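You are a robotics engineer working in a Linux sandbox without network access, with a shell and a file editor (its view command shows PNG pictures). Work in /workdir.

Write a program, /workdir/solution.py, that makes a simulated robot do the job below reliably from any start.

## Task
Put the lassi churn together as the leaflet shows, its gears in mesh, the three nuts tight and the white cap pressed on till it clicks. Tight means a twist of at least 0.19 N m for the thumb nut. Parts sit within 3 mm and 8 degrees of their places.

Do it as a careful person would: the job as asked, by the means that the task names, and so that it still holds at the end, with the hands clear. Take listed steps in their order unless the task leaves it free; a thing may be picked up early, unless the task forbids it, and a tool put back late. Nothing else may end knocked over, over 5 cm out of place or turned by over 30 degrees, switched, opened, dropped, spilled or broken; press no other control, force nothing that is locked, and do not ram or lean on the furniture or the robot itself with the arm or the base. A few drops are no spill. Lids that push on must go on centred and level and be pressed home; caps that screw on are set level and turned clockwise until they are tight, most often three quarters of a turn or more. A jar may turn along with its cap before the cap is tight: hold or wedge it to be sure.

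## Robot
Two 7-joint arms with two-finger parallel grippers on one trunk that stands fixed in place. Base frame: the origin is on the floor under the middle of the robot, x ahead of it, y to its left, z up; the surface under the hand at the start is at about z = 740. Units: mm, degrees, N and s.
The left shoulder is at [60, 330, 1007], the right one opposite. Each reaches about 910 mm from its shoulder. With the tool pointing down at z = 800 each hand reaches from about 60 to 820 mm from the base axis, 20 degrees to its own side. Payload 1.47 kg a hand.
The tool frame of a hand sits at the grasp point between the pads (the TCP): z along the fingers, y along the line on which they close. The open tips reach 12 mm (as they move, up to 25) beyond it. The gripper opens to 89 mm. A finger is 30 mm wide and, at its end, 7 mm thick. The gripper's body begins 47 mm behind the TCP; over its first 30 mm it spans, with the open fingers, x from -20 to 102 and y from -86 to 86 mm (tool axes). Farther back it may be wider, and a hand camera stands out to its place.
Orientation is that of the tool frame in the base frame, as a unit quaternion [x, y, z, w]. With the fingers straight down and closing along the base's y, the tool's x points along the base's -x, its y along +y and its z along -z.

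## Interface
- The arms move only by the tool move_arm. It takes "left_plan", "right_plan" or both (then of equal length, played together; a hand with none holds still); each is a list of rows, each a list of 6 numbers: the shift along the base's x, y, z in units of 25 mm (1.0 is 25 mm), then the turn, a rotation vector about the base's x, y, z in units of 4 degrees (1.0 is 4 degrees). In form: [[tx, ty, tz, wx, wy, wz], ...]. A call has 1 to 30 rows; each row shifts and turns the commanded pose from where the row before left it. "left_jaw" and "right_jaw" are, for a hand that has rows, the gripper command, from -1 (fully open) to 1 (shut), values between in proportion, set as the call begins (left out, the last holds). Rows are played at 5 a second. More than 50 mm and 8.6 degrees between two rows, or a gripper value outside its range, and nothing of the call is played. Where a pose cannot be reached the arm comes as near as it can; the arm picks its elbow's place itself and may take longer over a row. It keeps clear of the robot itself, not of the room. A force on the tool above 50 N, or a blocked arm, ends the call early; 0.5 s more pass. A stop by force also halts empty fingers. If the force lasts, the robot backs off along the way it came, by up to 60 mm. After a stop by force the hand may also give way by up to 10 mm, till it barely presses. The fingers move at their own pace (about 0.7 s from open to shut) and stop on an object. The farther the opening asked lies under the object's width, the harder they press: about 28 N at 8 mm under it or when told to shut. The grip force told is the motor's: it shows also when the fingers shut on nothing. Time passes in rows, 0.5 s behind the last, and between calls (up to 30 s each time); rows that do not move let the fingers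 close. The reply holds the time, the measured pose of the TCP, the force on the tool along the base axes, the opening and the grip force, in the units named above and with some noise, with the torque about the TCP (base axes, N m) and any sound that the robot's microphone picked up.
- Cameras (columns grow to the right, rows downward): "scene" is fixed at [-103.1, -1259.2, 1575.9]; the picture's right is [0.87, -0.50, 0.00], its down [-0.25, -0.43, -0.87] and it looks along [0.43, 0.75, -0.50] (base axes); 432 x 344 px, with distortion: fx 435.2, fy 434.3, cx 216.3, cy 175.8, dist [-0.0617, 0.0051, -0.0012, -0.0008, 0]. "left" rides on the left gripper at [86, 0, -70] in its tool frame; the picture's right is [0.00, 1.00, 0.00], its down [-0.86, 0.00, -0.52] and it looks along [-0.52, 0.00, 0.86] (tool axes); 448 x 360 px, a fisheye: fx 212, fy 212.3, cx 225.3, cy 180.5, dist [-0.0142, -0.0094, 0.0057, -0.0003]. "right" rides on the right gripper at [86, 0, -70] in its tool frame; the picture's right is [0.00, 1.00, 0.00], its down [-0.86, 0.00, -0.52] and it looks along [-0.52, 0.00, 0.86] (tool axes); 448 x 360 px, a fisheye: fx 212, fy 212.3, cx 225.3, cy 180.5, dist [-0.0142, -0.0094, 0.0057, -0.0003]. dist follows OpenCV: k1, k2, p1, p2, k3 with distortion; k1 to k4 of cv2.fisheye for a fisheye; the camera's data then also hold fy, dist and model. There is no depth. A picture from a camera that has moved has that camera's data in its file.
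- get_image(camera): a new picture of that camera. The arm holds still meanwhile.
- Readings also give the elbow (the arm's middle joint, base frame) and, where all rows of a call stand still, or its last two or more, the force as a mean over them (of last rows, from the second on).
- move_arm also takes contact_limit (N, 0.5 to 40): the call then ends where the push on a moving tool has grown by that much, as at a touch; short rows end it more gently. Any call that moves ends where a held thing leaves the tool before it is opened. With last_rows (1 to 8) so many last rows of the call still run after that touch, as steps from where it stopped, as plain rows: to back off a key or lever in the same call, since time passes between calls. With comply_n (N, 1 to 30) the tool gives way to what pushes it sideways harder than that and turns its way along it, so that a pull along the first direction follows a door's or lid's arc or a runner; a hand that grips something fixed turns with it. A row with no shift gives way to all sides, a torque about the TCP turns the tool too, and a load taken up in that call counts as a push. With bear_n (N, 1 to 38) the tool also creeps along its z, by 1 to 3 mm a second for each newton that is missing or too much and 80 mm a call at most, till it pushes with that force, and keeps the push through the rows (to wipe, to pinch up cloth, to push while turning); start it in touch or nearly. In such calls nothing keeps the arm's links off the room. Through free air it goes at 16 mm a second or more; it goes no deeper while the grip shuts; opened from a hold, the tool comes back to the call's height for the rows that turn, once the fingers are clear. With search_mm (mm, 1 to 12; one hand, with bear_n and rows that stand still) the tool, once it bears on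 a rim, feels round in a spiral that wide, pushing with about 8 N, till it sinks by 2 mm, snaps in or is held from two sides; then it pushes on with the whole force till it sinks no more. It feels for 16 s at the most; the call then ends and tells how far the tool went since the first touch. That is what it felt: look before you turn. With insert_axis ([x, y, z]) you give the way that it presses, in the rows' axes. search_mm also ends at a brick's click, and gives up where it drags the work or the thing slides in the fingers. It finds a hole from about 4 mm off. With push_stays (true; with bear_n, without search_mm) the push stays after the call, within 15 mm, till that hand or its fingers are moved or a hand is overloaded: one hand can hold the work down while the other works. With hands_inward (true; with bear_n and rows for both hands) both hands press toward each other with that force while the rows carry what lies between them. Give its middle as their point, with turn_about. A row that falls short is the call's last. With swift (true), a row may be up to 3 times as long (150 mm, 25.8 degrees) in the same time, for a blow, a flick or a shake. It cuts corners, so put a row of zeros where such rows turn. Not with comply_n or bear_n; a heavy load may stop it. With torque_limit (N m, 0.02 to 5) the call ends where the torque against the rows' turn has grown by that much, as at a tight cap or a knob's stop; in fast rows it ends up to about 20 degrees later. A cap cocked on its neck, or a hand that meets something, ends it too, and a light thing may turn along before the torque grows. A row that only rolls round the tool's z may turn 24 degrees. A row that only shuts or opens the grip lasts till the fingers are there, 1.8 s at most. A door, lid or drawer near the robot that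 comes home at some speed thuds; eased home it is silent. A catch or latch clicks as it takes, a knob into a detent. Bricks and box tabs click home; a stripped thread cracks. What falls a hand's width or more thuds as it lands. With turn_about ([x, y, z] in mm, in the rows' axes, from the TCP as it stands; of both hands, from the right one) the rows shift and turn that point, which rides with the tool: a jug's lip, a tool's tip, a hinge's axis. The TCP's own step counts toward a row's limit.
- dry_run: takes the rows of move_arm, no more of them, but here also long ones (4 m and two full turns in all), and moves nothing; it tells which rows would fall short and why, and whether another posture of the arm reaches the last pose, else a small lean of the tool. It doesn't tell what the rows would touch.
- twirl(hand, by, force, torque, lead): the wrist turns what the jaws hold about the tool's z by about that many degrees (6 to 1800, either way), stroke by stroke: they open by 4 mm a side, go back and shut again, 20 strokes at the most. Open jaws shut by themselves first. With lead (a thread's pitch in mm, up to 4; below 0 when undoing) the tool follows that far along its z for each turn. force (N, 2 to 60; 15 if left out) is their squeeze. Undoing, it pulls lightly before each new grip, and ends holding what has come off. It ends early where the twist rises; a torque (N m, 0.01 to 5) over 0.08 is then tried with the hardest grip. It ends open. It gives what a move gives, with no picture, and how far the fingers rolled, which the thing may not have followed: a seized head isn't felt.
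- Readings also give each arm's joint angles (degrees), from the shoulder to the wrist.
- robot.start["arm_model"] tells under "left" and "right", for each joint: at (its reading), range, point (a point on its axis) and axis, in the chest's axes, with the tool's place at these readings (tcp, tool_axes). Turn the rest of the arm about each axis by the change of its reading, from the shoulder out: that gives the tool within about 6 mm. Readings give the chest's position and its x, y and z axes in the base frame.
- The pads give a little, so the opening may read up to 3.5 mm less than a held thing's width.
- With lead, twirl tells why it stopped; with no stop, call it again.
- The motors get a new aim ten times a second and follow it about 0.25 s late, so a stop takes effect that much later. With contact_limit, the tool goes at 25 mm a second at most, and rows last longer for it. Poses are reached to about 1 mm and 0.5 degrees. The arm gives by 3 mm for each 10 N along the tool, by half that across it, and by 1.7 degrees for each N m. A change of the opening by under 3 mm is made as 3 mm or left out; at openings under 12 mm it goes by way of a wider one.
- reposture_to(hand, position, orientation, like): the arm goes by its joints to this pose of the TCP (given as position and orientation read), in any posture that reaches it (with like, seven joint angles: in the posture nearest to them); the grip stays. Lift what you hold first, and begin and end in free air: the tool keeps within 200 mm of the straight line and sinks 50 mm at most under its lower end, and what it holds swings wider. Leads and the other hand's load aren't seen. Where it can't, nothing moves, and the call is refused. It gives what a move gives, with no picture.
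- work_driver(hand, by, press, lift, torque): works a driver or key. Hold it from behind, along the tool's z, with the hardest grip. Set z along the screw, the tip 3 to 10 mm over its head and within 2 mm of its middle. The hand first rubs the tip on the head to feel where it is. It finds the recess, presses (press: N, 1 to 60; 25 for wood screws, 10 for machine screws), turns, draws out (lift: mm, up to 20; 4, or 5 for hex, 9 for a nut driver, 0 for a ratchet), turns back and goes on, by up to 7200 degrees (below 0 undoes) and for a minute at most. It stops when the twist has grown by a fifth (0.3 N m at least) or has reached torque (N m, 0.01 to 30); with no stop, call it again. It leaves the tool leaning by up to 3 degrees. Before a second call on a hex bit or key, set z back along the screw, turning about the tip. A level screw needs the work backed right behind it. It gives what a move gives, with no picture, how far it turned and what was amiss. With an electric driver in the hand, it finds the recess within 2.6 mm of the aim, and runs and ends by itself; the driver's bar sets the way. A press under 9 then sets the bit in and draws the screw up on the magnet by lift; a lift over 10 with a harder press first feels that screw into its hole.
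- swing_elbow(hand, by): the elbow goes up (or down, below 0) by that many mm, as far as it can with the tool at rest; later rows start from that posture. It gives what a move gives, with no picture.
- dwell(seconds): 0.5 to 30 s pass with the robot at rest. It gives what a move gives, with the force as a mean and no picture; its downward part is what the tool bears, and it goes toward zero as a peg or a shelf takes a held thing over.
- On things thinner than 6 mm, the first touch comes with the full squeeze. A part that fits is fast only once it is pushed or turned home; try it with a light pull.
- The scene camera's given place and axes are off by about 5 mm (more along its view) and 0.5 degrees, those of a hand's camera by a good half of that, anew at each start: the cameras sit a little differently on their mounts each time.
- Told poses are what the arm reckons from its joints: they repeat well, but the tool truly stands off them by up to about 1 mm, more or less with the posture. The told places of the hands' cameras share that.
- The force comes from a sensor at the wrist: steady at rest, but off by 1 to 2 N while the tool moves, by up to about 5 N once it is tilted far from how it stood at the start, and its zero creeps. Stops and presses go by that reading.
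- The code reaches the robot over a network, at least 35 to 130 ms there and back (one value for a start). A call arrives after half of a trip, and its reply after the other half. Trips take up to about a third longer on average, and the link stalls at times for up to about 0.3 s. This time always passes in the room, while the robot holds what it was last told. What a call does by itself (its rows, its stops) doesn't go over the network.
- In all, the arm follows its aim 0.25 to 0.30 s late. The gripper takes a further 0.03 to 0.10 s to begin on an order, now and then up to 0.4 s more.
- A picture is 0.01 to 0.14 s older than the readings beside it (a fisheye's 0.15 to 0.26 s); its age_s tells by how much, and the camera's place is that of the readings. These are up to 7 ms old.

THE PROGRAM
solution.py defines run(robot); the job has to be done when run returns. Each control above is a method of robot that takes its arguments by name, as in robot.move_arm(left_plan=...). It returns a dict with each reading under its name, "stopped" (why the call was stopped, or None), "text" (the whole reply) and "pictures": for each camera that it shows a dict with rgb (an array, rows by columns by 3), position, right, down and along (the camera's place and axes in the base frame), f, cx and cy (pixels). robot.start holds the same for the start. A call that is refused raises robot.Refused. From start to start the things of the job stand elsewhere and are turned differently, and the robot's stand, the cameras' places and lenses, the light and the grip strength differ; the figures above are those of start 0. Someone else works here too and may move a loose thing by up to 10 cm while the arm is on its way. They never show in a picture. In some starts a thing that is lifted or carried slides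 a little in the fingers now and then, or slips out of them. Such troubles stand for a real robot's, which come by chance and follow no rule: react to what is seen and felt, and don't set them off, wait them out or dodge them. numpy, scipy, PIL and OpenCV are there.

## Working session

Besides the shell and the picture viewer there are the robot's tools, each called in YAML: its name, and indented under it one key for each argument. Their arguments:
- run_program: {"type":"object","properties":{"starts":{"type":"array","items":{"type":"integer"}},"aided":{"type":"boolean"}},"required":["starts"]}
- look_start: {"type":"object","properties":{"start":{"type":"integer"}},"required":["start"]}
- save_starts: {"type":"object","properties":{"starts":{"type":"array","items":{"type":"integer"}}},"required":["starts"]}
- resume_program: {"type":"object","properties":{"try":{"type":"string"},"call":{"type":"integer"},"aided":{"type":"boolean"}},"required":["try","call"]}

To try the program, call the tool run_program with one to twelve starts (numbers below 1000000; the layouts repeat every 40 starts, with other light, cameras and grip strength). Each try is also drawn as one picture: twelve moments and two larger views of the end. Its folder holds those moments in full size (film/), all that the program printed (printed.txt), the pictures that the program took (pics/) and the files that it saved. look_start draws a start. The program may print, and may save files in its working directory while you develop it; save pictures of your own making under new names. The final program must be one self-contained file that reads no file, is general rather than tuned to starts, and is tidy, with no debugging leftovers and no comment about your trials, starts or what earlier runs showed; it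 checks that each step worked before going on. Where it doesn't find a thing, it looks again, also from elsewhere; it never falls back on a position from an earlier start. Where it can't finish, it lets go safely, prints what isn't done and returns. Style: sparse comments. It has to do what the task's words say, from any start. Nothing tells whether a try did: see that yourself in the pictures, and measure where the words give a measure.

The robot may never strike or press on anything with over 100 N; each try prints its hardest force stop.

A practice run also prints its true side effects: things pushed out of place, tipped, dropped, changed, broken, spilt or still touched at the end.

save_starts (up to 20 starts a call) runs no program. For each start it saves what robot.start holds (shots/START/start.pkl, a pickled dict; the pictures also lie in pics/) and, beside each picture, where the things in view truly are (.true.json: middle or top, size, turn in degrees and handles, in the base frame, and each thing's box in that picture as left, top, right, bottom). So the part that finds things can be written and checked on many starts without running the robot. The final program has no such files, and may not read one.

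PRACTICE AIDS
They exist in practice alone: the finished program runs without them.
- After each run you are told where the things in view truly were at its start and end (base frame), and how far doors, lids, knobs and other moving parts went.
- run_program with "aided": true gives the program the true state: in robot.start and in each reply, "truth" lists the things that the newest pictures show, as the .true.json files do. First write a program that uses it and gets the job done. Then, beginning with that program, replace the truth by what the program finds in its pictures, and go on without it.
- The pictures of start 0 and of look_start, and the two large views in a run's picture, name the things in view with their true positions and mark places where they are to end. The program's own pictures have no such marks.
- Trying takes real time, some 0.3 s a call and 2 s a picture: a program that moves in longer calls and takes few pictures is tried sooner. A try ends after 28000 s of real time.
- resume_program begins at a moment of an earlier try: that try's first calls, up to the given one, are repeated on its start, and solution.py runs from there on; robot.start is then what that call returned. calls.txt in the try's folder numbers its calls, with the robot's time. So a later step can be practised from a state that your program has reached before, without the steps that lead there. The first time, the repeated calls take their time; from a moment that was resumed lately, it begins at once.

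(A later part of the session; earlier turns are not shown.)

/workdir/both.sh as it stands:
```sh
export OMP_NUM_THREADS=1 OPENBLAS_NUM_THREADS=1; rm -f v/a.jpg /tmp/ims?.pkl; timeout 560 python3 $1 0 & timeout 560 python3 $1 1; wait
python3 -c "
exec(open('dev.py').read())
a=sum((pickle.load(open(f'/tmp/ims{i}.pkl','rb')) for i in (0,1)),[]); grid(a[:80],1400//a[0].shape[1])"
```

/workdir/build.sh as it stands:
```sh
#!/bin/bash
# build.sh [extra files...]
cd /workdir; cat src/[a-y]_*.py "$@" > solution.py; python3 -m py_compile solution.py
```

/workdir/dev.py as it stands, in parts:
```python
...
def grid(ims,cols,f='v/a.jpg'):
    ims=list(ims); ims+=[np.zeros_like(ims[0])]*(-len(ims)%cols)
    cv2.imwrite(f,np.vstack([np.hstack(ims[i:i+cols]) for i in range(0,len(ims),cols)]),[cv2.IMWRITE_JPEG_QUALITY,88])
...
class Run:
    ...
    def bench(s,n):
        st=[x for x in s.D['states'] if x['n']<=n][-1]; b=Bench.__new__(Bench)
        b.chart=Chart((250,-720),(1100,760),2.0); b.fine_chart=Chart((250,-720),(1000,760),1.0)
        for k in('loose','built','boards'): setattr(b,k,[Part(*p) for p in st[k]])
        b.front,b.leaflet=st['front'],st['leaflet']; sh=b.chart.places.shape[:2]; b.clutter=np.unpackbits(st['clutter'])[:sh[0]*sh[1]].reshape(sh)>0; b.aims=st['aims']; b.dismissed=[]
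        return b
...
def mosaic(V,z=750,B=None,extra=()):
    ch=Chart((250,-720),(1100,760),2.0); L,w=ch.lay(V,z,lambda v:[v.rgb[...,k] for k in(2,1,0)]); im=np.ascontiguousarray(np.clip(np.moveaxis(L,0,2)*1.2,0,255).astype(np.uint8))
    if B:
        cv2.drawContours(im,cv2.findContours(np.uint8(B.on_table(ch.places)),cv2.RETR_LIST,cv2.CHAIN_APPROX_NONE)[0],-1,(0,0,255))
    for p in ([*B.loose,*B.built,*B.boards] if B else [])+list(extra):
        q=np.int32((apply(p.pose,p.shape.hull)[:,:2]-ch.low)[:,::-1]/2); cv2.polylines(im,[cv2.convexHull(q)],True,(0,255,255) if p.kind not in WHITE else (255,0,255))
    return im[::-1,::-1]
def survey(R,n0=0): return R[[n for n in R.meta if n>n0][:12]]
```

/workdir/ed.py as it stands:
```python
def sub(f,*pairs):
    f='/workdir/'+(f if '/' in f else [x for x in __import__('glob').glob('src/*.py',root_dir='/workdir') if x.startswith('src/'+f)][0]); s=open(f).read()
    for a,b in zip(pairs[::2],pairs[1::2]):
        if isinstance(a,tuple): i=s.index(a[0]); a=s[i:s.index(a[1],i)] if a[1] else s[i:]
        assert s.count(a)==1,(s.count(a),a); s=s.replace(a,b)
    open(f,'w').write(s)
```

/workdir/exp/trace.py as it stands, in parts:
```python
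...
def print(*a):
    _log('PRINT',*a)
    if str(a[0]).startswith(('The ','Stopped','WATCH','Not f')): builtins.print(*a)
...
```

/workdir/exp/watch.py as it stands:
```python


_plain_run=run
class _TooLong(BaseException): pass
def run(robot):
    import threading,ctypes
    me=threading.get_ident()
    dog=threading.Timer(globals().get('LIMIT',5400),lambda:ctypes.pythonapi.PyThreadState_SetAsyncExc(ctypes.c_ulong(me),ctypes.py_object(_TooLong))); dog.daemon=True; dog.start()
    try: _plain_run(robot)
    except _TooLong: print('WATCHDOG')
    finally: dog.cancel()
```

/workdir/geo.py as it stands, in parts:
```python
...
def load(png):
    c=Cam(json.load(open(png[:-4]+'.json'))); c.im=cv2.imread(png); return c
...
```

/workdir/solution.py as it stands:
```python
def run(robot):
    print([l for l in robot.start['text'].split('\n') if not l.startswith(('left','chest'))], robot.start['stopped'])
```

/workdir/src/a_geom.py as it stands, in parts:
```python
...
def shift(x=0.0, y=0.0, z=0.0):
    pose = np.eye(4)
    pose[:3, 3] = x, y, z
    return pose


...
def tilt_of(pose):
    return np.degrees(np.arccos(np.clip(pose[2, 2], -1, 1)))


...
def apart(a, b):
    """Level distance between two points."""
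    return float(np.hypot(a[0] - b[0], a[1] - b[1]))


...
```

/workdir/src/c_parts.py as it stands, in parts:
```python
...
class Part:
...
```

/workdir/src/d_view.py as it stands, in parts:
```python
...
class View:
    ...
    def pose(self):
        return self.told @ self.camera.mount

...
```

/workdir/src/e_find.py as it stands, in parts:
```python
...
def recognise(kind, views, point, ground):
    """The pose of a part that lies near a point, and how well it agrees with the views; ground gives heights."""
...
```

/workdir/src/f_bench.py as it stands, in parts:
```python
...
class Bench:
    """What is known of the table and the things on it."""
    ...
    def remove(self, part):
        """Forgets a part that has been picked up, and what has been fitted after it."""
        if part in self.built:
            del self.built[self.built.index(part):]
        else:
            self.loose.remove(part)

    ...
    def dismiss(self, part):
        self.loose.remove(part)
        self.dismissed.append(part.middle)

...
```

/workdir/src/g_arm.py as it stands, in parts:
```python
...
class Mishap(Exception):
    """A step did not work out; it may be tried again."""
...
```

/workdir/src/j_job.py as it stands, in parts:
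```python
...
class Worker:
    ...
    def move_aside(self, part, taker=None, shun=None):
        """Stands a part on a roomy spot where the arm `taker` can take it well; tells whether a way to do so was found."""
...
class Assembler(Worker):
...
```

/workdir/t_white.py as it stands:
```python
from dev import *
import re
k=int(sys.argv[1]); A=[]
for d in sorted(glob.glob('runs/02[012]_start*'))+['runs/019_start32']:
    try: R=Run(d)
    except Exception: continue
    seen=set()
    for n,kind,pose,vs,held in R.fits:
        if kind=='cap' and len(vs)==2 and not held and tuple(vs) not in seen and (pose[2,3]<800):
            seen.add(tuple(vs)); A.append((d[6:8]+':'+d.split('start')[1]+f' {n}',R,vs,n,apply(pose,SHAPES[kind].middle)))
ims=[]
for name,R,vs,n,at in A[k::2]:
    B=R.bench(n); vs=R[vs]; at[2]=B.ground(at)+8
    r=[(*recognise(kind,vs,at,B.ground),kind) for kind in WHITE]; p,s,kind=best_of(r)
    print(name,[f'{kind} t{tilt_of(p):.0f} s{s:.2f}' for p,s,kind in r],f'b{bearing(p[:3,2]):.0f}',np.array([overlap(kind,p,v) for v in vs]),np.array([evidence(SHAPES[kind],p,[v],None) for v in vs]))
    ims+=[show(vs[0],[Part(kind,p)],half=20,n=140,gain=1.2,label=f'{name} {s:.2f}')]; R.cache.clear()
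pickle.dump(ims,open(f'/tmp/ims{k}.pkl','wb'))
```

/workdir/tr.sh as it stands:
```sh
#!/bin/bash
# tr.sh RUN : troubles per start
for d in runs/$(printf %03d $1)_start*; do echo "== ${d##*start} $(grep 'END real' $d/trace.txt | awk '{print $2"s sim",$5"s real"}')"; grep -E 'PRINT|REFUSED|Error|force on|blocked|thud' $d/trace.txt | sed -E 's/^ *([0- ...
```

View /workdir/v/a.jpg

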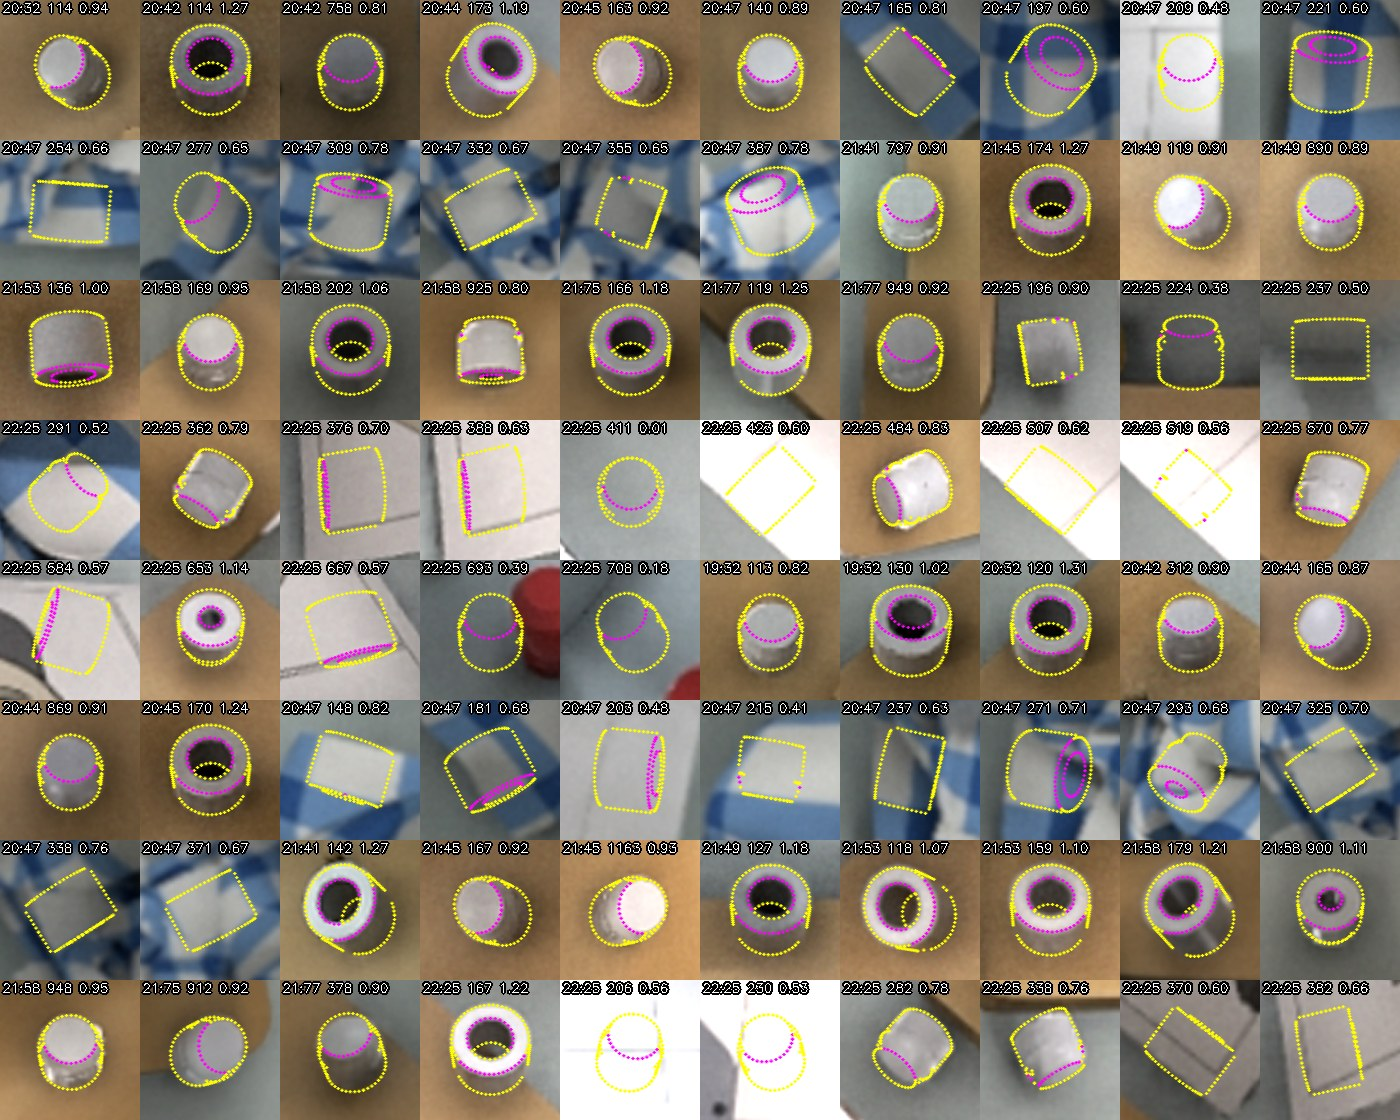

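```bash
cd /workdir && python - <<'E'
from ed import sub
sub('e_',"score * shape.girth / 11 + 2 * min(filled, 0.25) - 0.2 + 0.2 * min(shade, 0.4)","score * np.sqrt(shape.girth / 11) + min(filled, 0.42) + 0.2 * min(shade, 0.4) - 0.22")
sub('j_',"        raise Mishap(f'there is no way to take","        bench.dismiss(part)\n        raise Mishap(f'there is no way to take")
sub('f_',"""        self.loose.remove(part)
        self.dismissed.append""","""        self.loose = [other for other in self.loose if other is not part]
        self.dismissed.append""")
sub('j_',"if arm.opening < 2 and part in self.bench.loose:","if arm.opening < 2:")
E
cat > t1.py <<'E'
from dev import *
import resource
M=lambda:resource.getrusage(0).ru_maxrss//1000
class Rb:
    start=pickle.load(open('shots/25/start.pkl','rb')); Refused=ValueError
R=Run('22:25'); print(M()); t=time.time(); B=Bench(survey(R)); print(M(),time.time()-t)
J=Assembler(Rb()); J.bench=B=R.bench(338); done=[]
J.pick_up=lambda arm,part,grip:done.append((arm,part,grip)); J.set_down=lambda arm,goal:done.append(goal)
B.loose=[p for p in B.loose if p.kind not in WHITE]
p,s=recognise('cap',R[[335,338]],np.array([470,-146,748.]),B.ground); part=Part('cap',p); B.loose.append(part); t=time.time()
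print(s,J.move_aside(part,J.right),time.time()-t,M()); a,_,g=done[0]; print(a.side,g.width,180-tilt_of(part.pose@g.approach),tilt_of(done[1]))
part=Part('sleeve',shift(602.6,-46,743)); B.loose.append(part); t=time.time()
print(J.move_aside(part,J.right),time.time()-t,M())
E
python t1.py
```

```text
131
396 26.351181030273438
0.7214310588706883 True 0.6827137470245361 431
right 17.8 4.5104822923380254 23.999999999999975
False 9.306474685668945 452
```

```bash
cd /workdir && sed -i "s/^    print(name,.*/    print(name,kind[0]+f'{tilt_of(p):.0f}',*[f'{x[1]:.2f}' for x in r],end=' | ')/" t_white.py && bash both.sh t_white.py | tr '|' '\n' | awk 'NF{m=($4>$5?$4:$5); print m,$0}' | sort -n | awk '$1>0.55 && $1<1.0{printf "%s |",$0}'; cat >> t1.py <<'E'
print(apart(part.middle,B.pot.middle),[p.kind for p in B.built]); del B.built[1:]; print(J.move_aside(part,J.right))
E
python t1.py | tail -2
```

```text
0.57  20:47 181 c118 0.51 0.57  |0.57  20:47 254 c94 0.46 0.57  |0.58  20:47 293 c109 0.43 0.58  |0.58  20:47 355 c90 0.53 0.58  |0.58  20:47 371 c63 0.57 0.58  |0.59  20:47 277 c77 0.39 0.59  |0.60  20:47 332 c86 0.57 0.60  |0.63  20:47 325 c84 0.60 0.63  |0.68  20:47 309 s43 0.68 0.58  |0.68  20:47 387 s46 0.68 0.57  |0.69  20:47 338 c85 0.66 0.69  |0.71  20:47 165 s74 0.71 0.63  |0.71  22:25 338 c88 0.63 0.71  |0.72  20:47 148 s78 0.72 0.63  |0.72  22:25 570 c89 0.65 0.72  |0.73  22:25 282 c79 0.67 0.73  |0.74  22:25 362 c90 0.65 0.74  |0.74  22:25 631 c89 0.65 0.74  |0.75  20:42 758 c0 0.50 0.75  |0.75  21:58 925 c78 0.63 0.75  |0.77  19:32 113 c0 0.48 0.77  |0.78  22:25 484 c91 0.57 0.78  |0.82  20:44 165 c0 0.47 0.82  |0.84  20:47 140 c0 0.52 0.84  |0.84  21:49 890 c0 0.49 0.84  |0.86  20:42 312 c0 0.62 0.86  |0.86  21:41 797 c0 0.54 0.86  |0.86  21:77 378 c0 0.56 0.86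  |0.86  22:25 196 c87 0.73 0.86  |0.87  20:44 869 c0 0.46 0.87  |0.87  21:49 119 c0 0.51 0.87  |0.87  21:75 912 c0 0.47 0.87  |0.88  20:45 163 c0 0.48 0.88  |0.88  21:45 167 c0 0.47 0.88  |0.88  21:77 949 c0 0.48 0.88  |0.89  21:45 1163 c0 0.53 0.89  |0.90  21:53 136 s90 0.90 0.66  |0.90 20:32 114 c0 0.48 0.90  |0.91  21:58 169 c0 0.53 0.91  |0.91  21:58 948 c0 0.53 0.91  |0.92  19:32 130 s17 0.92 0.78  |0.93  19:32 119 s0 0.93 0.79  |0.96  21:58 202 s0 0.96 0.80  |0.97  21:53 118 s0 0.97 0.80  |42.23746637653729 ['pot', 'shaft', 'star']
True
```

```bash
cd /workdir && ./build.sh exp/trace.py exp/watch.py && rm -rf /tmp/src_025 && cp -r src /tmp/src_025 && python -m pyflakes solution.py 2>&1 | head
```

```text
python3.13: No module named pyflakes
```

run_program:
  starts: [60,66,52,57,78,50,73,65]
  aided: true

```text
start 60: the program ran to its end; ended at 1867 s after 1207 calls; force stops 0; side effects: churn crank is still touched; picture: runs/025_start60/film.png
truly, at the start (base frame, mm): churn pot middle [675.0, 67.0, 788.0], turned -89.0 degrees; whisk shaft middle [754.0, -107.0, 801.0], turned -89.0 degrees; whisk star middle [859.0, -229.0, 747.0], turned -101.0 degrees; whisk star middle [830.0, -318.0, 752.0], turned -1.0 degrees; whisk sleeve middle [487.0, -286.0, 758.0], turned -172.0 degrees; gear deck middle [709.0, 365.0, 772.0], turned -87.0 degrees; small gear middle [546.0, -227.0, 757.0], turned 73.0 degrees; middle gear middle [675.0, -189.0, 757.0], turned -89.0 degrees; large gear middle [653.0, -325.0, 776.0], turned 102.0 degrees; cover spacer middle [624.0, -198.0, 758.0], turned 166.0 degrees; cover spacer middle [630.0, -121.0, 758.0], turned 39.0 degrees; cover spacer middle [651.0, -262.0, 758.0], turned 180.0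 degrees; gear cover middle [512.0, 481.0, 764.0], turned 56.0 degrees; churn crank middle [523.0, 271.0, 766.0], turned -108.0 degrees; thumb nut middle [524.0, -165.0, 757.0], turned 138.0 degrees; thumb nut middle [576.0, -159.0, 757.0], turned 104.0 degrees
truly, at the end (base frame, mm): churn pot middle [590.0, 32.0, 788.0], turned -87.0 degrees; gear deck middle [591.0, 32.0, 841.0], turned -87.0 degrees; small gear middle [590.0, 32.0, 837.0], turned -176.0 degrees; middle gear middle [620.0, 17.0, 837.0], turned -98.0 degrees; large gear middle [594.0, -19.0, 856.0], turned 83.0 degrees; cover spacer middle [619.0, 67.0, 838.0], turned -174.0 degrees; gear cover middle [589.0, 18.0, 854.0], turned -87.0 degrees; churn crank middle [565.0, -33.0, 898.0], turned -152.0 degrees; thumb nut middle [641.0, -26.0, 857.0], turned 123.0 degrees; thumb nut middle [619.0, 67.0, 857.0], turned 94.0 degrees; thumb nut middle [540.0, 9.0, 857.0], turned 161.0 degrees; crank cap middle [518.0, -350.0, 758.0], turned 175.0 degrees; gear board middle [641.0, -209.0, 756.0], turned -89.0 degrees; churn leaflet middle [935.0, 59.0, 873.0], turned -88.0 degrees; deck board middle [637.0, 362.0, 749.0], turned -87.0 degrees
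WATCHDOG

start 66: the program ran to its end; ended at 1583 s after 1011 calls; force stops 0; side effects: none; picture: runs/025_start66/film.png
truly, at the start (base frame, mm): churn pot middle [693.0, 66.0, 788.0], turned -88.0 degrees; whisk shaft middle [760.0, -120.0, 801.0], turned -90.0 degrees; whisk star middle [796.0, -218.0, 757.0], turned 164.0 degrees; whisk star middle [836.0, -305.0, 747.0], turned -82.0 degrees; whisk sleeve middle [699.0, -243.0, 758.0], turned 123.0 degrees; gear deck middle [722.0, 340.0, 772.0], turned -90.0 degrees; small gear middle [703.0, -141.0, 757.0], turned -104.0 degrees; middle gear middle [475.0, -259.0, 754.0], turned -134.0 degrees; large gear middle [683.0, -337.0, 776.0], turned -64.0 degrees; cover spacer middle [546.0, -188.0, 758.0], turned 161.0 degrees; cover spacer middle [475.0, -316.0, 748.0], turned 0.0 degrees; cover spacer middle [540.0, -249.0, 758.0], turned 138.0 degrees; gear cover middle [533.0, 464.0, 766.0], turned -107.0 degrees; churn crank middle [542.0, 151.0, 756.0], turned -109.0 degrees; thumb nut middle [541.0, -94.0, 757.0], turned 11.0 degrees; thumb nut middle [594.0, -76.0, 757.0], turned -14.0 degrees
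truly, at the end (base frame, mm): churn pot middle [576.0, 50.0, 788.0], turned -88.0 degrees; gear deck middle [577.0, 49.0, 841.0], turned -88.0 degrees; small gear middle [577.0, 49.0, 837.0], turned 2.0 degrees; middle gear middle [606.0, 34.0, 837.0], turned 21.0 degrees; large gear middle [579.0, -2.0, 856.0], turned -96.0 degrees; cover spacer middle [606.0, 84.0, 838.0], turned 146.0 degrees; cover spacer middle [525.0, 27.0, 838.0], turned 2.0 degrees; gear cover middle [575.0, 36.0, 854.0], turned -88.0 degrees; churn crank middle [544.0, 2.0, 881.0], turned 174.0 degrees; thumb nut middle [526.0, 27.0, 857.0], turned -2.0 degrees; thumb nut middle [627.0, -9.0, 857.0], turned -23.0 degrees; thumb nut middle [606.0, 84.0, 857.0], turned -43.0 degrees; crank cap middle [579.0, -2.0, 883.0], turned -108.0 degrees
The churn is put together.

start 52: the program ran to its end; ended at 1415 s after 876 calls; force stops 0; side effects: none; picture: runs/025_start52/film.png
truly, at the start (base frame, mm): churn pot middle [496.0, -1.0, 788.0], turned 176.0 degrees; whisk shaft middle [610.0, -170.0, 801.0], turned -90.0 degrees; whisk star middle [610.0, -255.0, 757.0], turned -90.0 degrees; whisk star middle [695.0, -355.0, 747.0], turned -39.0 degrees; whisk sleeve middle [367.0, -228.0, 758.0], turned 114.0 degrees; gear deck middle [561.0, 272.0, 772.0], turned -90.0 degrees; small gear middle [420.0, -273.0, 757.0], turned -133.0 degrees; middle gear middle [517.0, -239.0, 757.0], turned -70.0 degrees; large gear middle [525.0, -350.0, 776.0], turned -90.0 degrees; cover spacer middle [395.0, -336.0, 758.0], turned -120.0 degrees; cover spacer middle [388.0, -386.0, 758.0], turned 120.0 degrees; cover spacer middle [448.0, -202.0, 758.0], turned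 4.0 degrees; gear cover middle [355.0, 426.0, 757.0], turned -106.0 degrees; churn crank middle [363.0, 178.0, 766.0], turned -64.0 degrees; thumb nut middle [463.0, -378.0, 757.0], turned 39.0 degrees; thumb nut middle [327.0, -173.0, 751.0], turned -148.0 degrees
truly, at the end (base frame, mm): churn pot middle [497.0, 0.0, 788.0], turned 177.0 degrees; gear deck middle [497.0, 0.0, 841.0], turned -3.0 degrees; small gear middle [497.0, 0.0, 837.0], turned -92.0 degrees; middle gear middle [515.0, 28.0, 837.0], turned 45.0 degrees; large gear middle [548.0, -3.0, 856.0], turned 168.0 degrees; cover spacer middle [514.0, -53.0, 838.0], turned 119.0 degrees; cover spacer middle [465.0, 32.0, 838.0], turned 2.0 degrees; gear cover middle [511.0, -3.0, 854.0], turned -3.0 degrees; churn crank middle [540.0, -37.0, 881.0], turned -102.0 degrees; thumb nut middle [465.0, 32.0, 857.0], turned 24.0 degrees; thumb nut middle [514.0, -53.0, 857.0], turned -176.0 degrees; thumb nut middle [560.0, 44.0, 857.0], turned -68.0 degrees; crank cap middle [548.0, -3.0, 883.0], turned 20.0 degrees; deck board middle [489.0, 272.0, 749.0], turned -90.0 degrees; gear board middle [495.0, -270.0, 756.0], turned -90.0 degrees
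The churn is put together.

start 57: the program ran to its end; ended at 1558 s after 948 calls; force stops 0; side effects: none; picture: runs/025_start57/film.png
truly, at the start (base frame, mm): churn pot middle [617.0, 67.0, 788.0], turned 12.0 degrees; whisk shaft middle [710.0, -120.0, 801.0], turned -90.0 degrees; whisk star middle [715.0, -193.0, 757.0], turned -123.0 degrees; whisk star middle [750.0, -333.0, 757.0], turned -159.0 degrees; whisk sleeve middle [535.0, -301.0, 758.0], turned -45.0 degrees; gear deck middle [686.0, 401.0, 772.0], turned -92.0 degrees; small gear middle [613.0, -136.0, 757.0], turned 106.0 degrees; middle gear middle [576.0, -199.0, 757.0], turned 15.0 degrees; large gear middle [599.0, -334.0, 776.0], turned -168.0 degrees; cover spacer middle [454.0, -280.0, 758.0], turned 163.0 degrees; cover spacer middle [653.0, -265.0, 758.0], turned 145.0 degrees; cover spacer middle [509.0, -64.0, 748.0], turned 11.0 degrees; gear cover middle [510.0, 415.0, 766.0], turned -90.0 degrees; churn crank middle [436.0, 147.0, 756.0], turned 109.0 degrees; thumb nut middle [555.0, -134.0, 757.0], turned -170.0 degrees; thumb nut middle [486.0, -112.0, 757.0], turned 32.0 degrees
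truly, at the end (base frame, mm): churn pot middle [600.0, 53.0, 788.0], turned 13.0 degrees; gear deck middle [600.0, 53.0, 841.0], turned -168.0 degrees; small gear middle [600.0, 53.0, 837.0], turned -154.0 degrees; middle gear middle [591.0, 21.0, 837.0], turned 68.0 degrees; large gear middle [551.0, 42.0, 856.0], turned -159.0 degrees; cover spacer middle [552.0, -6.0, 838.0], turned -146.0 degrees; cover spacer middle [641.0, 31.0, 838.0], turned 144.0 degrees; cover spacer middle [570.0, 100.0, 838.0], turned 20.0 degrees; gear cover middle [587.0, 52.0, 854.0], turned -168.0 degrees; churn crank middle [538.0, 74.0, 881.0], turned 111.0 degrees; thumb nut middle [640.0, 31.0, 857.0], turned -171.0 degrees; thumb nut middle [552.0, -7.0, 857.0], turned 24.0 degrees; thumb nut middle [570.0, 100.0, 857.0], turned -164.0 degrees; crank cap middle [551.0, 42.0, 883.0], turned -120.0 degrees; deck board middle [600.0, 340.0, 749.0], turned -90.0 degrees
The churn is put together.

start 78: the program ran to its end; ended at 1659 s after 1021 calls; force stops 0; side effects: none; picture: runs/025_start78/film.png
truly, at the start (base frame, mm): churn pot middle [593.0, -18.0, 788.0], turned 1.0 degrees; whisk shaft middle [760.0, -170.0, 801.0], turned -90.0 degrees; whisk star middle [751.0, -308.0, 757.0], turned 77.0 degrees; whisk star middle [825.0, -398.0, 747.0], turned 125.0 degrees; whisk sleeve middle [499.0, -179.0, 758.0], turned 79.0 degrees; gear deck middle [782.0, 373.0, 771.0], turned -110.0 degrees; small gear middle [667.0, -144.0, 757.0], turned -79.0 degrees; middle gear middle [680.0, -250.0, 757.0], turned -90.0 degrees; large gear middle [675.0, -406.0, 776.0], turned 144.0 degrees; cover spacer middle [575.0, -356.0, 758.0], turned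 131.0 degrees; cover spacer middle [501.0, -252.0, 758.0], turned -65.0 degrees; cover spacer middle [602.0, -209.0, 758.0], turned 139.0 degrees; gear cover middle [561.0, 312.0, 764.0], turned -76.0 degrees; churn crank middle [570.0, 138.0, 756.0], turned 63.0 degrees; thumb nut middle [499.0, -134.0, 757.0], turned 25.0 degrees; thumb nut middle [499.0, -399.0, 757.0], turned -169.0 degrees
truly, at the end (base frame, mm): churn pot middle [594.0, -19.0, 788.0], turned 0.0 degrees; gear deck middle [593.0, -19.0, 841.0], turned 180.0 degrees; small gear middle [593.0, -19.0, 837.0], turned 1.0 degrees; middle gear middle [577.0, -48.0, 837.0], turned -84.0 degrees; large gear middle [542.0, -18.0, 856.0], turned -180.0 degrees; cover spacer middle [574.0, 33.0, 838.0], turned -64.0 degrees; cover spacer middle [627.0, -50.0, 838.0], turned 158.0 degrees; gear cover middle [580.0, -17.0, 854.0], turned 179.0 degrees; churn crank middle [570.0, 138.0, 756.0], turned 63.0 degrees; thumb nut middle [573.0, 33.0, 857.0], turned 14.0 degrees; thumb nut middle [533.0, -66.0, 857.0], turned 178.0 degrees; thumb nut middle [627.0, -49.0, 857.0], turned 91.0 degrees; crank cap middle [553.0, -314.0, 758.0], turned -145.0 degrees
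Stopped: the crank could not be fitted
Not fitted: crank, cap.

start 50: the program ran to its end; ended at 2049 s after 1225 calls; force stops 0; side effects: none; picture: runs/025_start50/film.png
truly, at the start (base frame, mm): churn pot middle [595.0, 110.0, 788.0], turned -90.0 degrees; whisk shaft middle [660.0, -70.0, 801.0], turned -90.0 degrees; whisk star middle [660.0, -155.0, 757.0], turned -90.0 degrees; whisk star middle [698.0, -253.0, 757.0], turned 73.0 degrees; whisk sleeve middle [420.0, -2.0, 750.0], turned 171.0 degrees; gear deck middle [669.0, 465.0, 772.0], turned -26.0 degrees; small gear middle [416.0, -292.0, 757.0], turned -106.0 degrees; middle gear middle [464.0, -129.0, 757.0], turned -130.0 degrees; large gear middle [607.0, -281.0, 776.0], turned -72.0 degrees; cover spacer middle [475.0, -41.0, 758.0], turned -107.0 degrees; cover spacer middle [360.0, -213.0, 747.0], turned 174.0 degrees; cover spacer middle [526.0, -158.0, 758.0], turned -118.0 degrees; gear cover middle [433.0, 449.0, 766.0], turned -172.0 degrees; churn crank middle [470.0, 188.0, 756.0], turned -109.0 degrees; thumb nut middle [399.0, -117.0, 757.0], turned -109.0 degrees; thumb nut middle [433.0, -223.0, 757.0], turned -28.0 degrees
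truly, at the end (base frame, mm): churn pot middle [559.0, 71.0, 788.0], turned -90.0 degrees; gear deck middle [560.0, 71.0, 841.0], turned -71.0 degrees; small gear middle [559.0, 71.0, 837.0], turned 6.0 degrees; middle gear middle [592.0, 65.0, 837.0], turned -155.0 degrees; large gear middle [576.0, 22.0, 856.0], turned -73.0 degrees; cover spacer middle [625.0, 30.0, 838.0], turned -117.0 degrees; cover spacer middle [576.0, 113.0, 838.0], turned -124.0 degrees; gear cover middle [562.0, 57.0, 854.0], turned -71.0 degrees; churn crank middle [543.0, 12.0, 880.0], turned -163.0 degrees; thumb nut middle [577.0, 113.0, 857.0], turned 33.0 degrees; thumb nut middle [625.0, 30.0, 857.0], turned -140.0 degrees; deck board middle [550.0, 390.0, 749.0], turned -90.0 degrees
Stopped: the cap could not be fitted
Not fitted: cap.

start 73: the program ran to its end; ended at 416 s after 258 calls; force stops 16, the hardest at 63 N; side effects: none; picture: runs/025_start73/film.png
truly, at the start (base frame, mm): churn pot middle [503.0, 64.0, 788.0], turned 24.0 degrees; whisk shaft middle [654.0, -133.0, 801.0], turned -90.0 degrees; whisk star middle [695.0, -240.0, 757.0], turned -99.0 degrees; whisk star middle [721.0, -345.0, 752.0], turned -56.0 degrees; whisk sleeve middle [358.0, -231.0, 750.0], turned -80.0 degrees; gear deck middle [604.0, 343.0, 772.0], turned -91.0 degrees; small gear middle [600.0, -149.0, 757.0], turned -120.0 degrees; middle gear middle [372.0, -161.0, 754.0], turned -154.0 degrees; large gear middle [534.0, -355.0, 776.0], turned 143.0 degrees; cover spacer middle [553.0, -208.0, 758.0], turned -93.0 degrees; cover spacer middle [462.0, -284.0, 758.0], turned 93.0 degrees; cover spacer middle [574.0, -264.0, 758.0], turned 99.0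 degrees; gear cover middle [367.0, 463.0, 758.0], turned -33.0 degrees; churn crank middle [407.0, 272.0, 769.0], turned -48.0 degrees; thumb nut middle [415.0, -275.0, 757.0], turned -112.0 degrees; thumb nut middle [414.0, -321.0, 757.0], turned 169.0 degrees
truly, at the end (base frame, mm): churn pot middle [503.0, 64.0, 789.0], turned 24.0 degrees; whisk shaft middle [503.0, 65.0, 795.0], turned -67.0 degrees; whisk star middle [503.0, 65.0, 777.0], turned -67.0 degrees; whisk star middle [721.0, -345.0, 752.0], turned -56.0 degrees; whisk sleeve middle [358.0, -231.0, 750.0], turned -80.0 degrees; gear deck middle [604.0, 343.0, 772.0], turned -91.0 degrees; small gear middle [600.0, -149.0, 757.0], turned -120.0 degrees; middle gear middle [372.0, -161.0, 754.0], turned -155.0 degrees; large gear middle [534.0, -355.0, 776.0], turned 143.0 degrees; cover spacer middle [553.0, -208.0, 758.0], turned -93.0 degrees; cover spacer middle [462.0, -284.0, 758.0], turned 93.0 degrees; cover spacer middle [574.0, -264.0, 758.0], turned 99.0 degrees; gear cover middle [367.0, 463.0, 758.0], turned -33.0 degrees; churn crank middle [407.0, 272.0, 769.0], turned -48.0 degrees; thumb nut middle [415.0, -275.0, 757.0], turned -112.0 degrees; thumb nut middle [414.0, -321.0, 757.0], turned 169.0 degrees
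Stopped: the sleeve could not be fitted
Not fitted: sleeve, star, deck, small gear, middle gear, large gear, spacer, spacer, spacer, cover, nut, nut, nut, crank, cap.

start 65: the program ran to its end; ended at 1804 s after 1113 calls; force stops 0; side effects: none; picture: runs/025_start65/film.png
truly, at the start (base frame, mm): churn pot middle [709.0, 19.0, 788.0], turned -93.0 degrees; whisk shaft middle [760.0, -170.0, 801.0], turned -90.0 degrees; whisk star middle [760.0, -255.0, 757.0], turned -90.0 degrees; whisk star middle [773.0, -364.0, 757.0], turned 7.0 degrees; whisk sleeve middle [488.0, -372.0, 758.0], turned -167.0 degrees; gear deck middle [702.0, 361.0, 772.0], turned -92.0 degrees; small gear middle [680.0, -170.0, 757.0], turned -90.0 degrees; middle gear middle [540.0, -203.0, 757.0], turned -51.0 degrees; large gear middle [670.0, -321.0, 776.0], turned 126.0 degrees; cover spacer middle [633.0, -218.0, 758.0], turned -167.0 degrees; cover spacer middle [686.0, -408.0, 758.0], turned 158.0 degrees; cover spacer middle [596.0, -349.0, 758.0], turned -172.0 degrees; gear cover middle [505.0, 420.0, 766.0], turned 26.0 degrees; churn crank middle [492.0, 12.0, 756.0], turned -28.0 degrees; thumb nut middle [492.0, -284.0, 757.0], turned -47.0 degrees; thumb nut middle [547.0, -117.0, 751.0], turned 114.0 degrees
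truly, at the end (base frame, mm): churn pot middle [611.0, -5.0, 788.0], turned -93.0 degrees; gear deck middle [612.0, -5.0, 841.0], turned -93.0 degrees; cover spacer middle [643.0, 27.0, 838.0], turned -171.0 degrees; churn crank middle [576.0, -64.0, 881.0], turned -168.0 degrees; crank cap middle [610.0, -57.0, 883.0], turned 77.0 degrees; deck board middle [630.0, 364.0, 749.0], turned -92.0 degrees
The churn is put together.
```

```bash
cd /workdir; ./tr.sh 25
```

```text
== 50 2048s sim 4241s real
  265 deck: the deck has slid in the fingers
  625 nut: the nut slipped out of the fingers
  1223 cap: the cap is not to be seen
  1223 Stopped: the cap could not be fitted
  1225 
== 52 1415s sim 3159s real
  284 > move_arm {} heard: thud | stopped in row 7 (right hand): the held thing left the tool
  284 middle gear: the middle gear slipped out of the fingers
  351 large gear: the large gear has slid in the fingers
  354 large gear: the large gear slipped out of the fingers
  876 The churn is put together.
== 57 1558s sim 3588s real
  160 sleeve: the sleeve slipped out of the fingers
  215 star: the star slipped out of the fingers
  948 The churn is put together.
== 60 1866s sim 5400s real
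  118 star: the star is no longer where it was
  306 deck: the deck slipped out of the fingers
  857 crank: the crank has slid in the fingers
  1067 crank: the crank does not go on
  1206 WATCHDOG
== 65 1804s sim 4734s real
  998 crank: the crank does not go on
  1113 The churn is put together.
== 66 1583s sim 3791s real
  1011 The churn is put together.
== 73 416s sim 563s real
  209 > move_arm {} stopped in row 9 (left hand): the force on the tool passed its limit at 61 N (the readings are from after the stop)
  211 sleeve: the left arm was held up on its way
  212 > move_arm {} stopped in row 4 (left hand): the force on the tool passed its limit at 53 N (the readings are from after the stop)
  214 sleeve: the left arm was held up on its way
  215 > move_arm {} stopped in row 3 (left hand): the force on the tool passed its limit at 51 N (the readings are from after the stop)
  217 sleeve: the left arm was held up on its way
  218 > move_arm {} stopped in row 3 (left hand): the force on the tool passed its limit at 50 N (the readings are from after the stop)
  220 sleeve: the left arm was held up on its way
  221 > move_arm {} stopped in row 4 (left hand): the force on the tool passed its limit at 50 N (the readings are from after the stop)
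  223 sleeve: the left arm was held up on its way
  224 > move_arm {} stopped in row 4 (left hand): the force on the tool passed its limit at 50 N (the readings are from after the stop)
  226 sleeve: the left arm was held up on its way
  227 > move_arm {} stopped in row 3 (left hand): the force on the tool passed its limit at 50 N (the readings are from after the stop)
  229 sleeve: the left arm was held up on its way
  230 > move_arm {} stopped in row 4 (left hand): the force on the tool passed its limit at 63 N (the readings are from after the stop)
  232 sleeve: the left arm was held up on its way
  233 > move_arm {} stopped in row 3 (left hand): the force on the tool passed its limit at 50 N (the readings are from after the stop)
  235 sleeve: the left arm was held up on its way
  236 > move_arm {} stopped in row 3 (left hand): the force on the tool passed its limit at 50 N (the readings are from after the stop)
  238 sleeve: the left arm was held up on its way
  239 > move_arm {} stopped in row 3 (left hand): the force on the tool passed its limit at 50 N (the readings are from after the stop)
  241 sleeve: the left arm was held up on its way
  242 > move_arm {} stopped in row 3 (left hand): the force on the tool passed its limit at 53 N (the readings are from after the stop)
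  244 sleeve: the left arm was held up on its way
  245 > move_arm {} stopped in row 3 (left hand): the force on the tool passed its limit at 53 N (the readings are from after the stop)
  247 sleeve: the left arm was held up on its way
  248 > move_arm {} stopped in row 3 (left hand): the force on the tool passed its limit at 50 N (the readings are from after the stop)
  250 sleeve: the left arm was held up on its way
  251 > move_arm {} stopped in row 4 (left hand): the force on the tool passed its limit at 50 N (the readings are from after the stop)
  253 sleeve: the left arm was held up on its way
  254 > move_arm {} stopped in row 3 (left hand): the force on the tool passed its limit at 50 N (the readings are from after the stop)
  256 sleeve: the left arm was held up on its way
  256 Stopped: the sleeve could not be fitted
  258 
== 78 1658s sim 3304s real
  1019 crank: the crank is not to be seen
  1019 Stopped: the crank could not be fitted
  1021 
```

View /workdir/runs/025_start66/film.png

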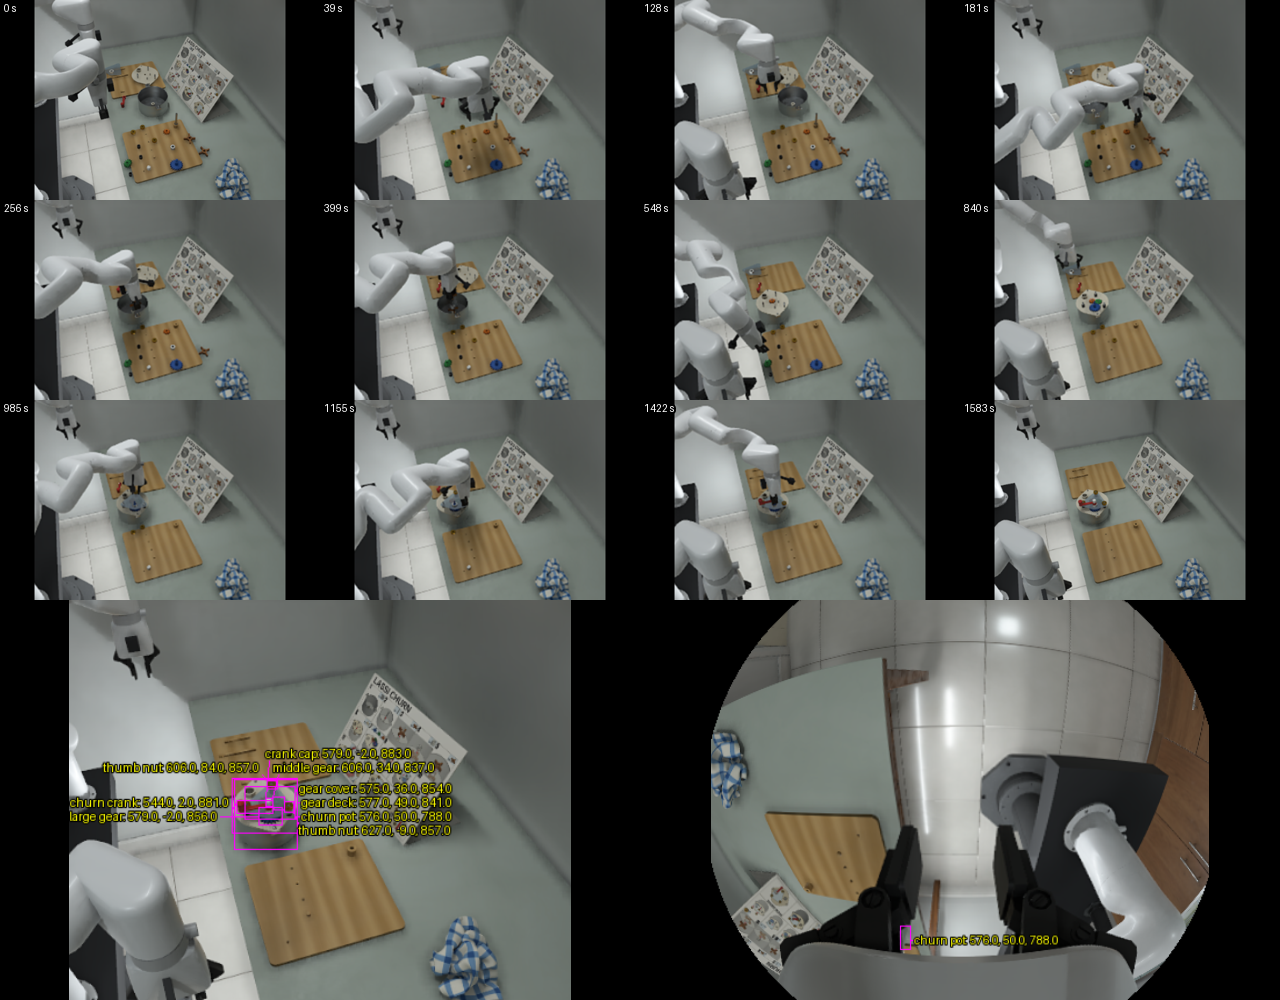

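```bash
cd /workdir && T(){ awk -v a=$2 -v b=$3 '$1>=a && $1<=b' runs/025_start$1/trace.txt | sed -E 's/ +/ /g' | cut -c1-${4:-170}; }; declare -f T > tf.sh; T 73 150 211; echo; T 50 235 335
```

```text
 183 288 find_plate => deck [603.6 343.9 760.7] y-90.6 t0.2 s0.58
 183 288 find_plate => cover [413.7 446.8 750.1] y-33.2 t6.5 s0.27
 183 288 survey => [('star', [724.0, -346.0]), ('small gear', [602.0, -149.0]), ('middle gear', [376.0, -162.0]), ('large gear', [536.0, -358.0]), ('spacer', [464.0, -286
 190 316 recognise => sleeve [187, 190] [ 423.6 -103.5 751.3] y1.5 t75.1 s0.53 ERR[ 73.1 125.9 3.3] y0.0 T90
 190 316 recognise => cap [187, 190] [ 429.4 -106.7 750. ] y-2.6 t0.0 s0.87
 198 329 recognise => sleeve [195, 198] [ 777.4 -144.9 748.2] y0.7 t52.2 s0.52 ERR[425.7 86.8 3.1] y-0.0 T90
 198 329 recognise => cap [195, 198] [ 779.1 -139.2 745.7] y1.0 t51.8 s0.52
 206 344 recognise => sleeve [203, 206] [ 908.7 -459. 748.5] y-105.9 t75.9 s-0.18 ERR[ 545.3 -233.5 0.4] y-0.0 T90
 206 344 recognise => cap [203, 206] [ 905.3 -467. 749.2] y-170.1 t88.8 s-0.01
 209 357 > move_arm {} stopped in row 9 (left hand): the force on the tool passed its limit at 61 N (the readings are from after the stop)
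 211 359 PRINT sleeve: the left arm was held up on its way

 236 386 refit => star [236] d[-0.4 -0.3 -0. -0. 0. -1. ] s0.34 ov0.63 ERR[-1.2 1.3 -0. ] y0.2 T0
 236 386 see_through ======== deck real 597
 246 406 refit => deck [243, 246] d[ 0.5 -1.3 0.5 0.5 -0. -0.1] s0.60 ERR[-0.4 1. -1.3] y-0.2 T0
 246 406 locate => deck real 614
 246 406 take left deck [613.2 461.9 786.1] h-86 t0 skew 0 hold [-48. -28. 25.1] h-60 t0 w30.6 o46.6
 251 413 refit => deck [251] d[-0.4 0.3 -0. -0. -0. 0. ] s0.59 ERR[-0.8 1.2 -1.3] y-0.2 T0
 253 416 lower => -0.6 at [612.6 461.8 785.5] h-86 t1 F[-0.6 0.5 0.3]
 254 418 take => w30.8 F[-0.8 0.6 1.9] grip 27.9
 256 419 refit => HELD deck [256] d[ 0.2 -0.3 -0.1 -0.1 -0. -0.2] s0.58 ERR[ 0. 1.2 -1.3] y-0.2 T0
 265 432 refit => pot [262, 265] d[ 2.9 -0.7 -0.3 0.3 -0. -0.1] s0.38 ERR[1.2 0.9 0.2] y0.1 T0
 265 432 refit => shaft [262, 265] d[-0.1 -0.1 -0. 0.9 -0.4 -0.8] s0.44 ERR[ 2.4 0.4 -0.3] y9.0 T0
 265 432 PRINT deck: the deck has slid in the fingers
 265 432 set_down [668.3 466.1 760.5] y-26.4 t0.6 tool [613.1 462.2 786.1] h-86 t1
 269 444 lower => 1.2 at [613.1 461.7 787.3] h-87 t0 F[-1.1 0.6 0.5]
 278 457 refit => deck [275, 278] d[-0.5 6.1 -0.6 1. 1.1 2. ] s0.33 ERR[ 0.9 0.1 -0.7] y-5.3 T0
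 278 457 find_plate => deck [666.9 472.7 760.9] y-18.5 t0.5 s0.60
 278 457 find_plate => deck [666.9 472.7 760.9] y-18.5 t0.5 s0.60
 278 457 find_plate => deck [672. 489.7 769.8] y-6.9 t6.3 s0.18
 278 457 locate => deck real 684
 278 457 take left deck [612.6 461.2 786.2] h-78 t1 skew -0 hold [-48. -28. 25.1] h-60 t0 w30.6 o46.6
 283 466 refit => deck [283] d[-0.3 0.5 -0. -0.1 -0. -0. ] s0.59 ERR[-0.3 1.2 -1.1] y0.5 T0
 285 469 lower => 0.0 at [612.9 461.9 786.2] h-78 t1 F[-0.4 0.8 0.2]
 286 471 take => w30.8 F[-0.4 0.9 0. ] grip 27.9
 288 472 refit => HELD deck [288] d[-0.5 -0.6 0. 0.1 -0.1 0.1] s0.56 ERR[-1.1 0.9 -1. ] y0.5 T0
 297 485 refit => pot [294, 297] d[-0.3 -0.4 0.5 0.2 0. 0.1] s0.37 ERR[1. 0.6 1. ] y10.8 T0
 297 485 refit => shaft [294, 297] d[ 0. -0.1 -0. -0.2 -0.2 -1.3] s0.41 ERR[ 2. 0.5 -0.3] y18.4 T0
 297 485 measure_held => d[-0.1 0.9 0.3 -0. -0.3 -0.3] ERR[ 0.4 0. -1.5] y0.2 T1
 299 491 insert [560. 71. 830.] y-67.5 t0.0 mouth [-1.6 -1.6] off [0.1 0.6 0.4]
 300 493 lower => -0.1 at [514.3 104.2 866.6] h-128 t0 F[-0.5 0.7 -1.6]
 302 497 lower => 1.0 at [515.8 105.4 855.2] h-128 t0 F[-0.1 0.6 -0.1]
 302 497 insert => True
 306 501 refit => deck [306] d[-0. 0.1 -0.1 0.1 -0. -0.1] s0.59 ERR[ 1. 1.1 -1.1] y0.4 T0
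 306 501 see_through ======== small gear real 751
 317 519 recognise => small gear [314, 317] [ 416. -295.9 750. ] y74.1 t0.0 s1.07 ERR[ 0. -0.9 0. ] y0.1 T0
 317 519 locate => small gear real 770
 317 519 take right small gear [ 416. -295.9 776.4] h74 t0 skew -0 hold [-0. 0. 26.4] h0 t0 w34.6 o50.6
 321 527 refit => small gear [321] d[-0.6 0.4 -0. 0. -0. -0.1] s0.43 ov0.72 ERR[-0.6 -0.5 -0. ] y-0.0 T0
 323 530 lower => -0.2 at [ 415.2 -296.1 776.2] h74 t0 F[ 0.2 -0.9 -0.1]
 324 532 take => w33.5 F[ 0. -0.8 -0.1] grip 27.8
 326 532 refit => HELD small gear [326] d[-0.2 -0. 0. 0. 0. 0.1] s0.37 ERR[ 0.3 -0.2 -0. ] y0.1 T0
 334 545 refit => deck [331, 334] d[-1. 0.8 0.1 0. -0.2 0.1] s0.62 ERR[ 0. 1.9 -0.9] y0.5 T0
 334 545 measure_held => d[-0.1 -0.8 -0.3 -0. 0. -0.2] ERR[-0.5 1.3 0.6] y0.6 T0
```

```bash
cd /workdir && . ./tf.sh; T 73 40 40 900 | tail -2; T 73 183 183 900 | tail -1; T 73 130 149; cat > t1.py <<'E'
from dev import *
R=Run('25:73'); B=R.bench(200); print(B.front,B.aims[0][:3,3],B.aims[1][:3,3])
a=mosaic(survey(R),750,B); f=sorted(glob.glob(R.d+'/film/*')); print([x.split('/')[-1] for x in f])
b=[cv2.resize(cv2.imread(x),(740,a.shape[0]*1+100))[:a.shape[0]] for x in f[-6:-3]]
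grid([a]+b,2)
E
python t1.py
```

```text
 40 53 begin => [('pot', [504.0, 64.0]), ('deck', [604.0, 344.0]), ('cover', [369.0, 462.0]), ('shaft', [657.0, -134.0]), ('star', [724.0, -346.0]), ('star', [698.0, -242.0]), ('small gear', [602.0, -150.0]), ('middle gear', [376.0, -162.0]), ('large gear', [536.0, -358.0]), ('spacer', [464.0, -286.0]), ('spacer', [556.0, -208.0]), ('spacer', [576.0, -264.0]), ('nut', [416.0, -322.0]), ('nut', [416.0, -276.0]), ('nut', [508.0, -98.0]), ('crank', [406.0, 274.0]), ('sleeve', [430.0, -106.0]), ('sleeve', [358.0, -232.0])]
 40 53 see_through ======== shaft real 159
 183 288 survey => [('star', [724.0, -346.0]), ('small gear', [602.0, -149.0]), ('middle gear', [376.0, -162.0]), ('large gear', [536.0, -358.0]), ('spacer', [464.0, -286.0]), ('spacer', [556.0, -208.0]), ('spacer', [576.0, -264.0]), ('nut', [416.0, -322.0]), ('nut', [416.0, -276.0]), ('nut', [508.0, -98.0]), ('crank', [406.0, 274.0]), ('crank', [427.0, 262.0]), ('deck', [604.0, 344.0]), ('sleeve', [904.0, -464.0]), ('sleeve', [428.0, -106.0]), ('sleeve', [378.0, 758.0]), ('sleeve', [776.0, -140.0])]
 138 225 scan => sleeve [134, 138] [495.1 124.5 753.2] y91.1 t89.2 s0.34 ERR[137. 363.5 3.3] y0.0 T90
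 145 234 recognise => sleeve [142, 145] [321.7 168.2 725.2] y-2.4 t81.1 s0.26 ERR[-30.6 393.6 -23.6] y-0.0 T90
 145 234 recognise => cap [142, 145] [329.8 167.5 740. ] y-0.8 t0.0 s0.24
350.0 [ 330.  520. 1020.] [504.12  65.37 821.4 ]
['00_0s.png', '01_22s.png', '02_47s.png', '03_92s.png', '04_113s.png', '05_137s.png', '06_172s.png', '07_202s.png', '08_243s.png', '09_288s.png', '10_363s.png', '11_416s.png']
```

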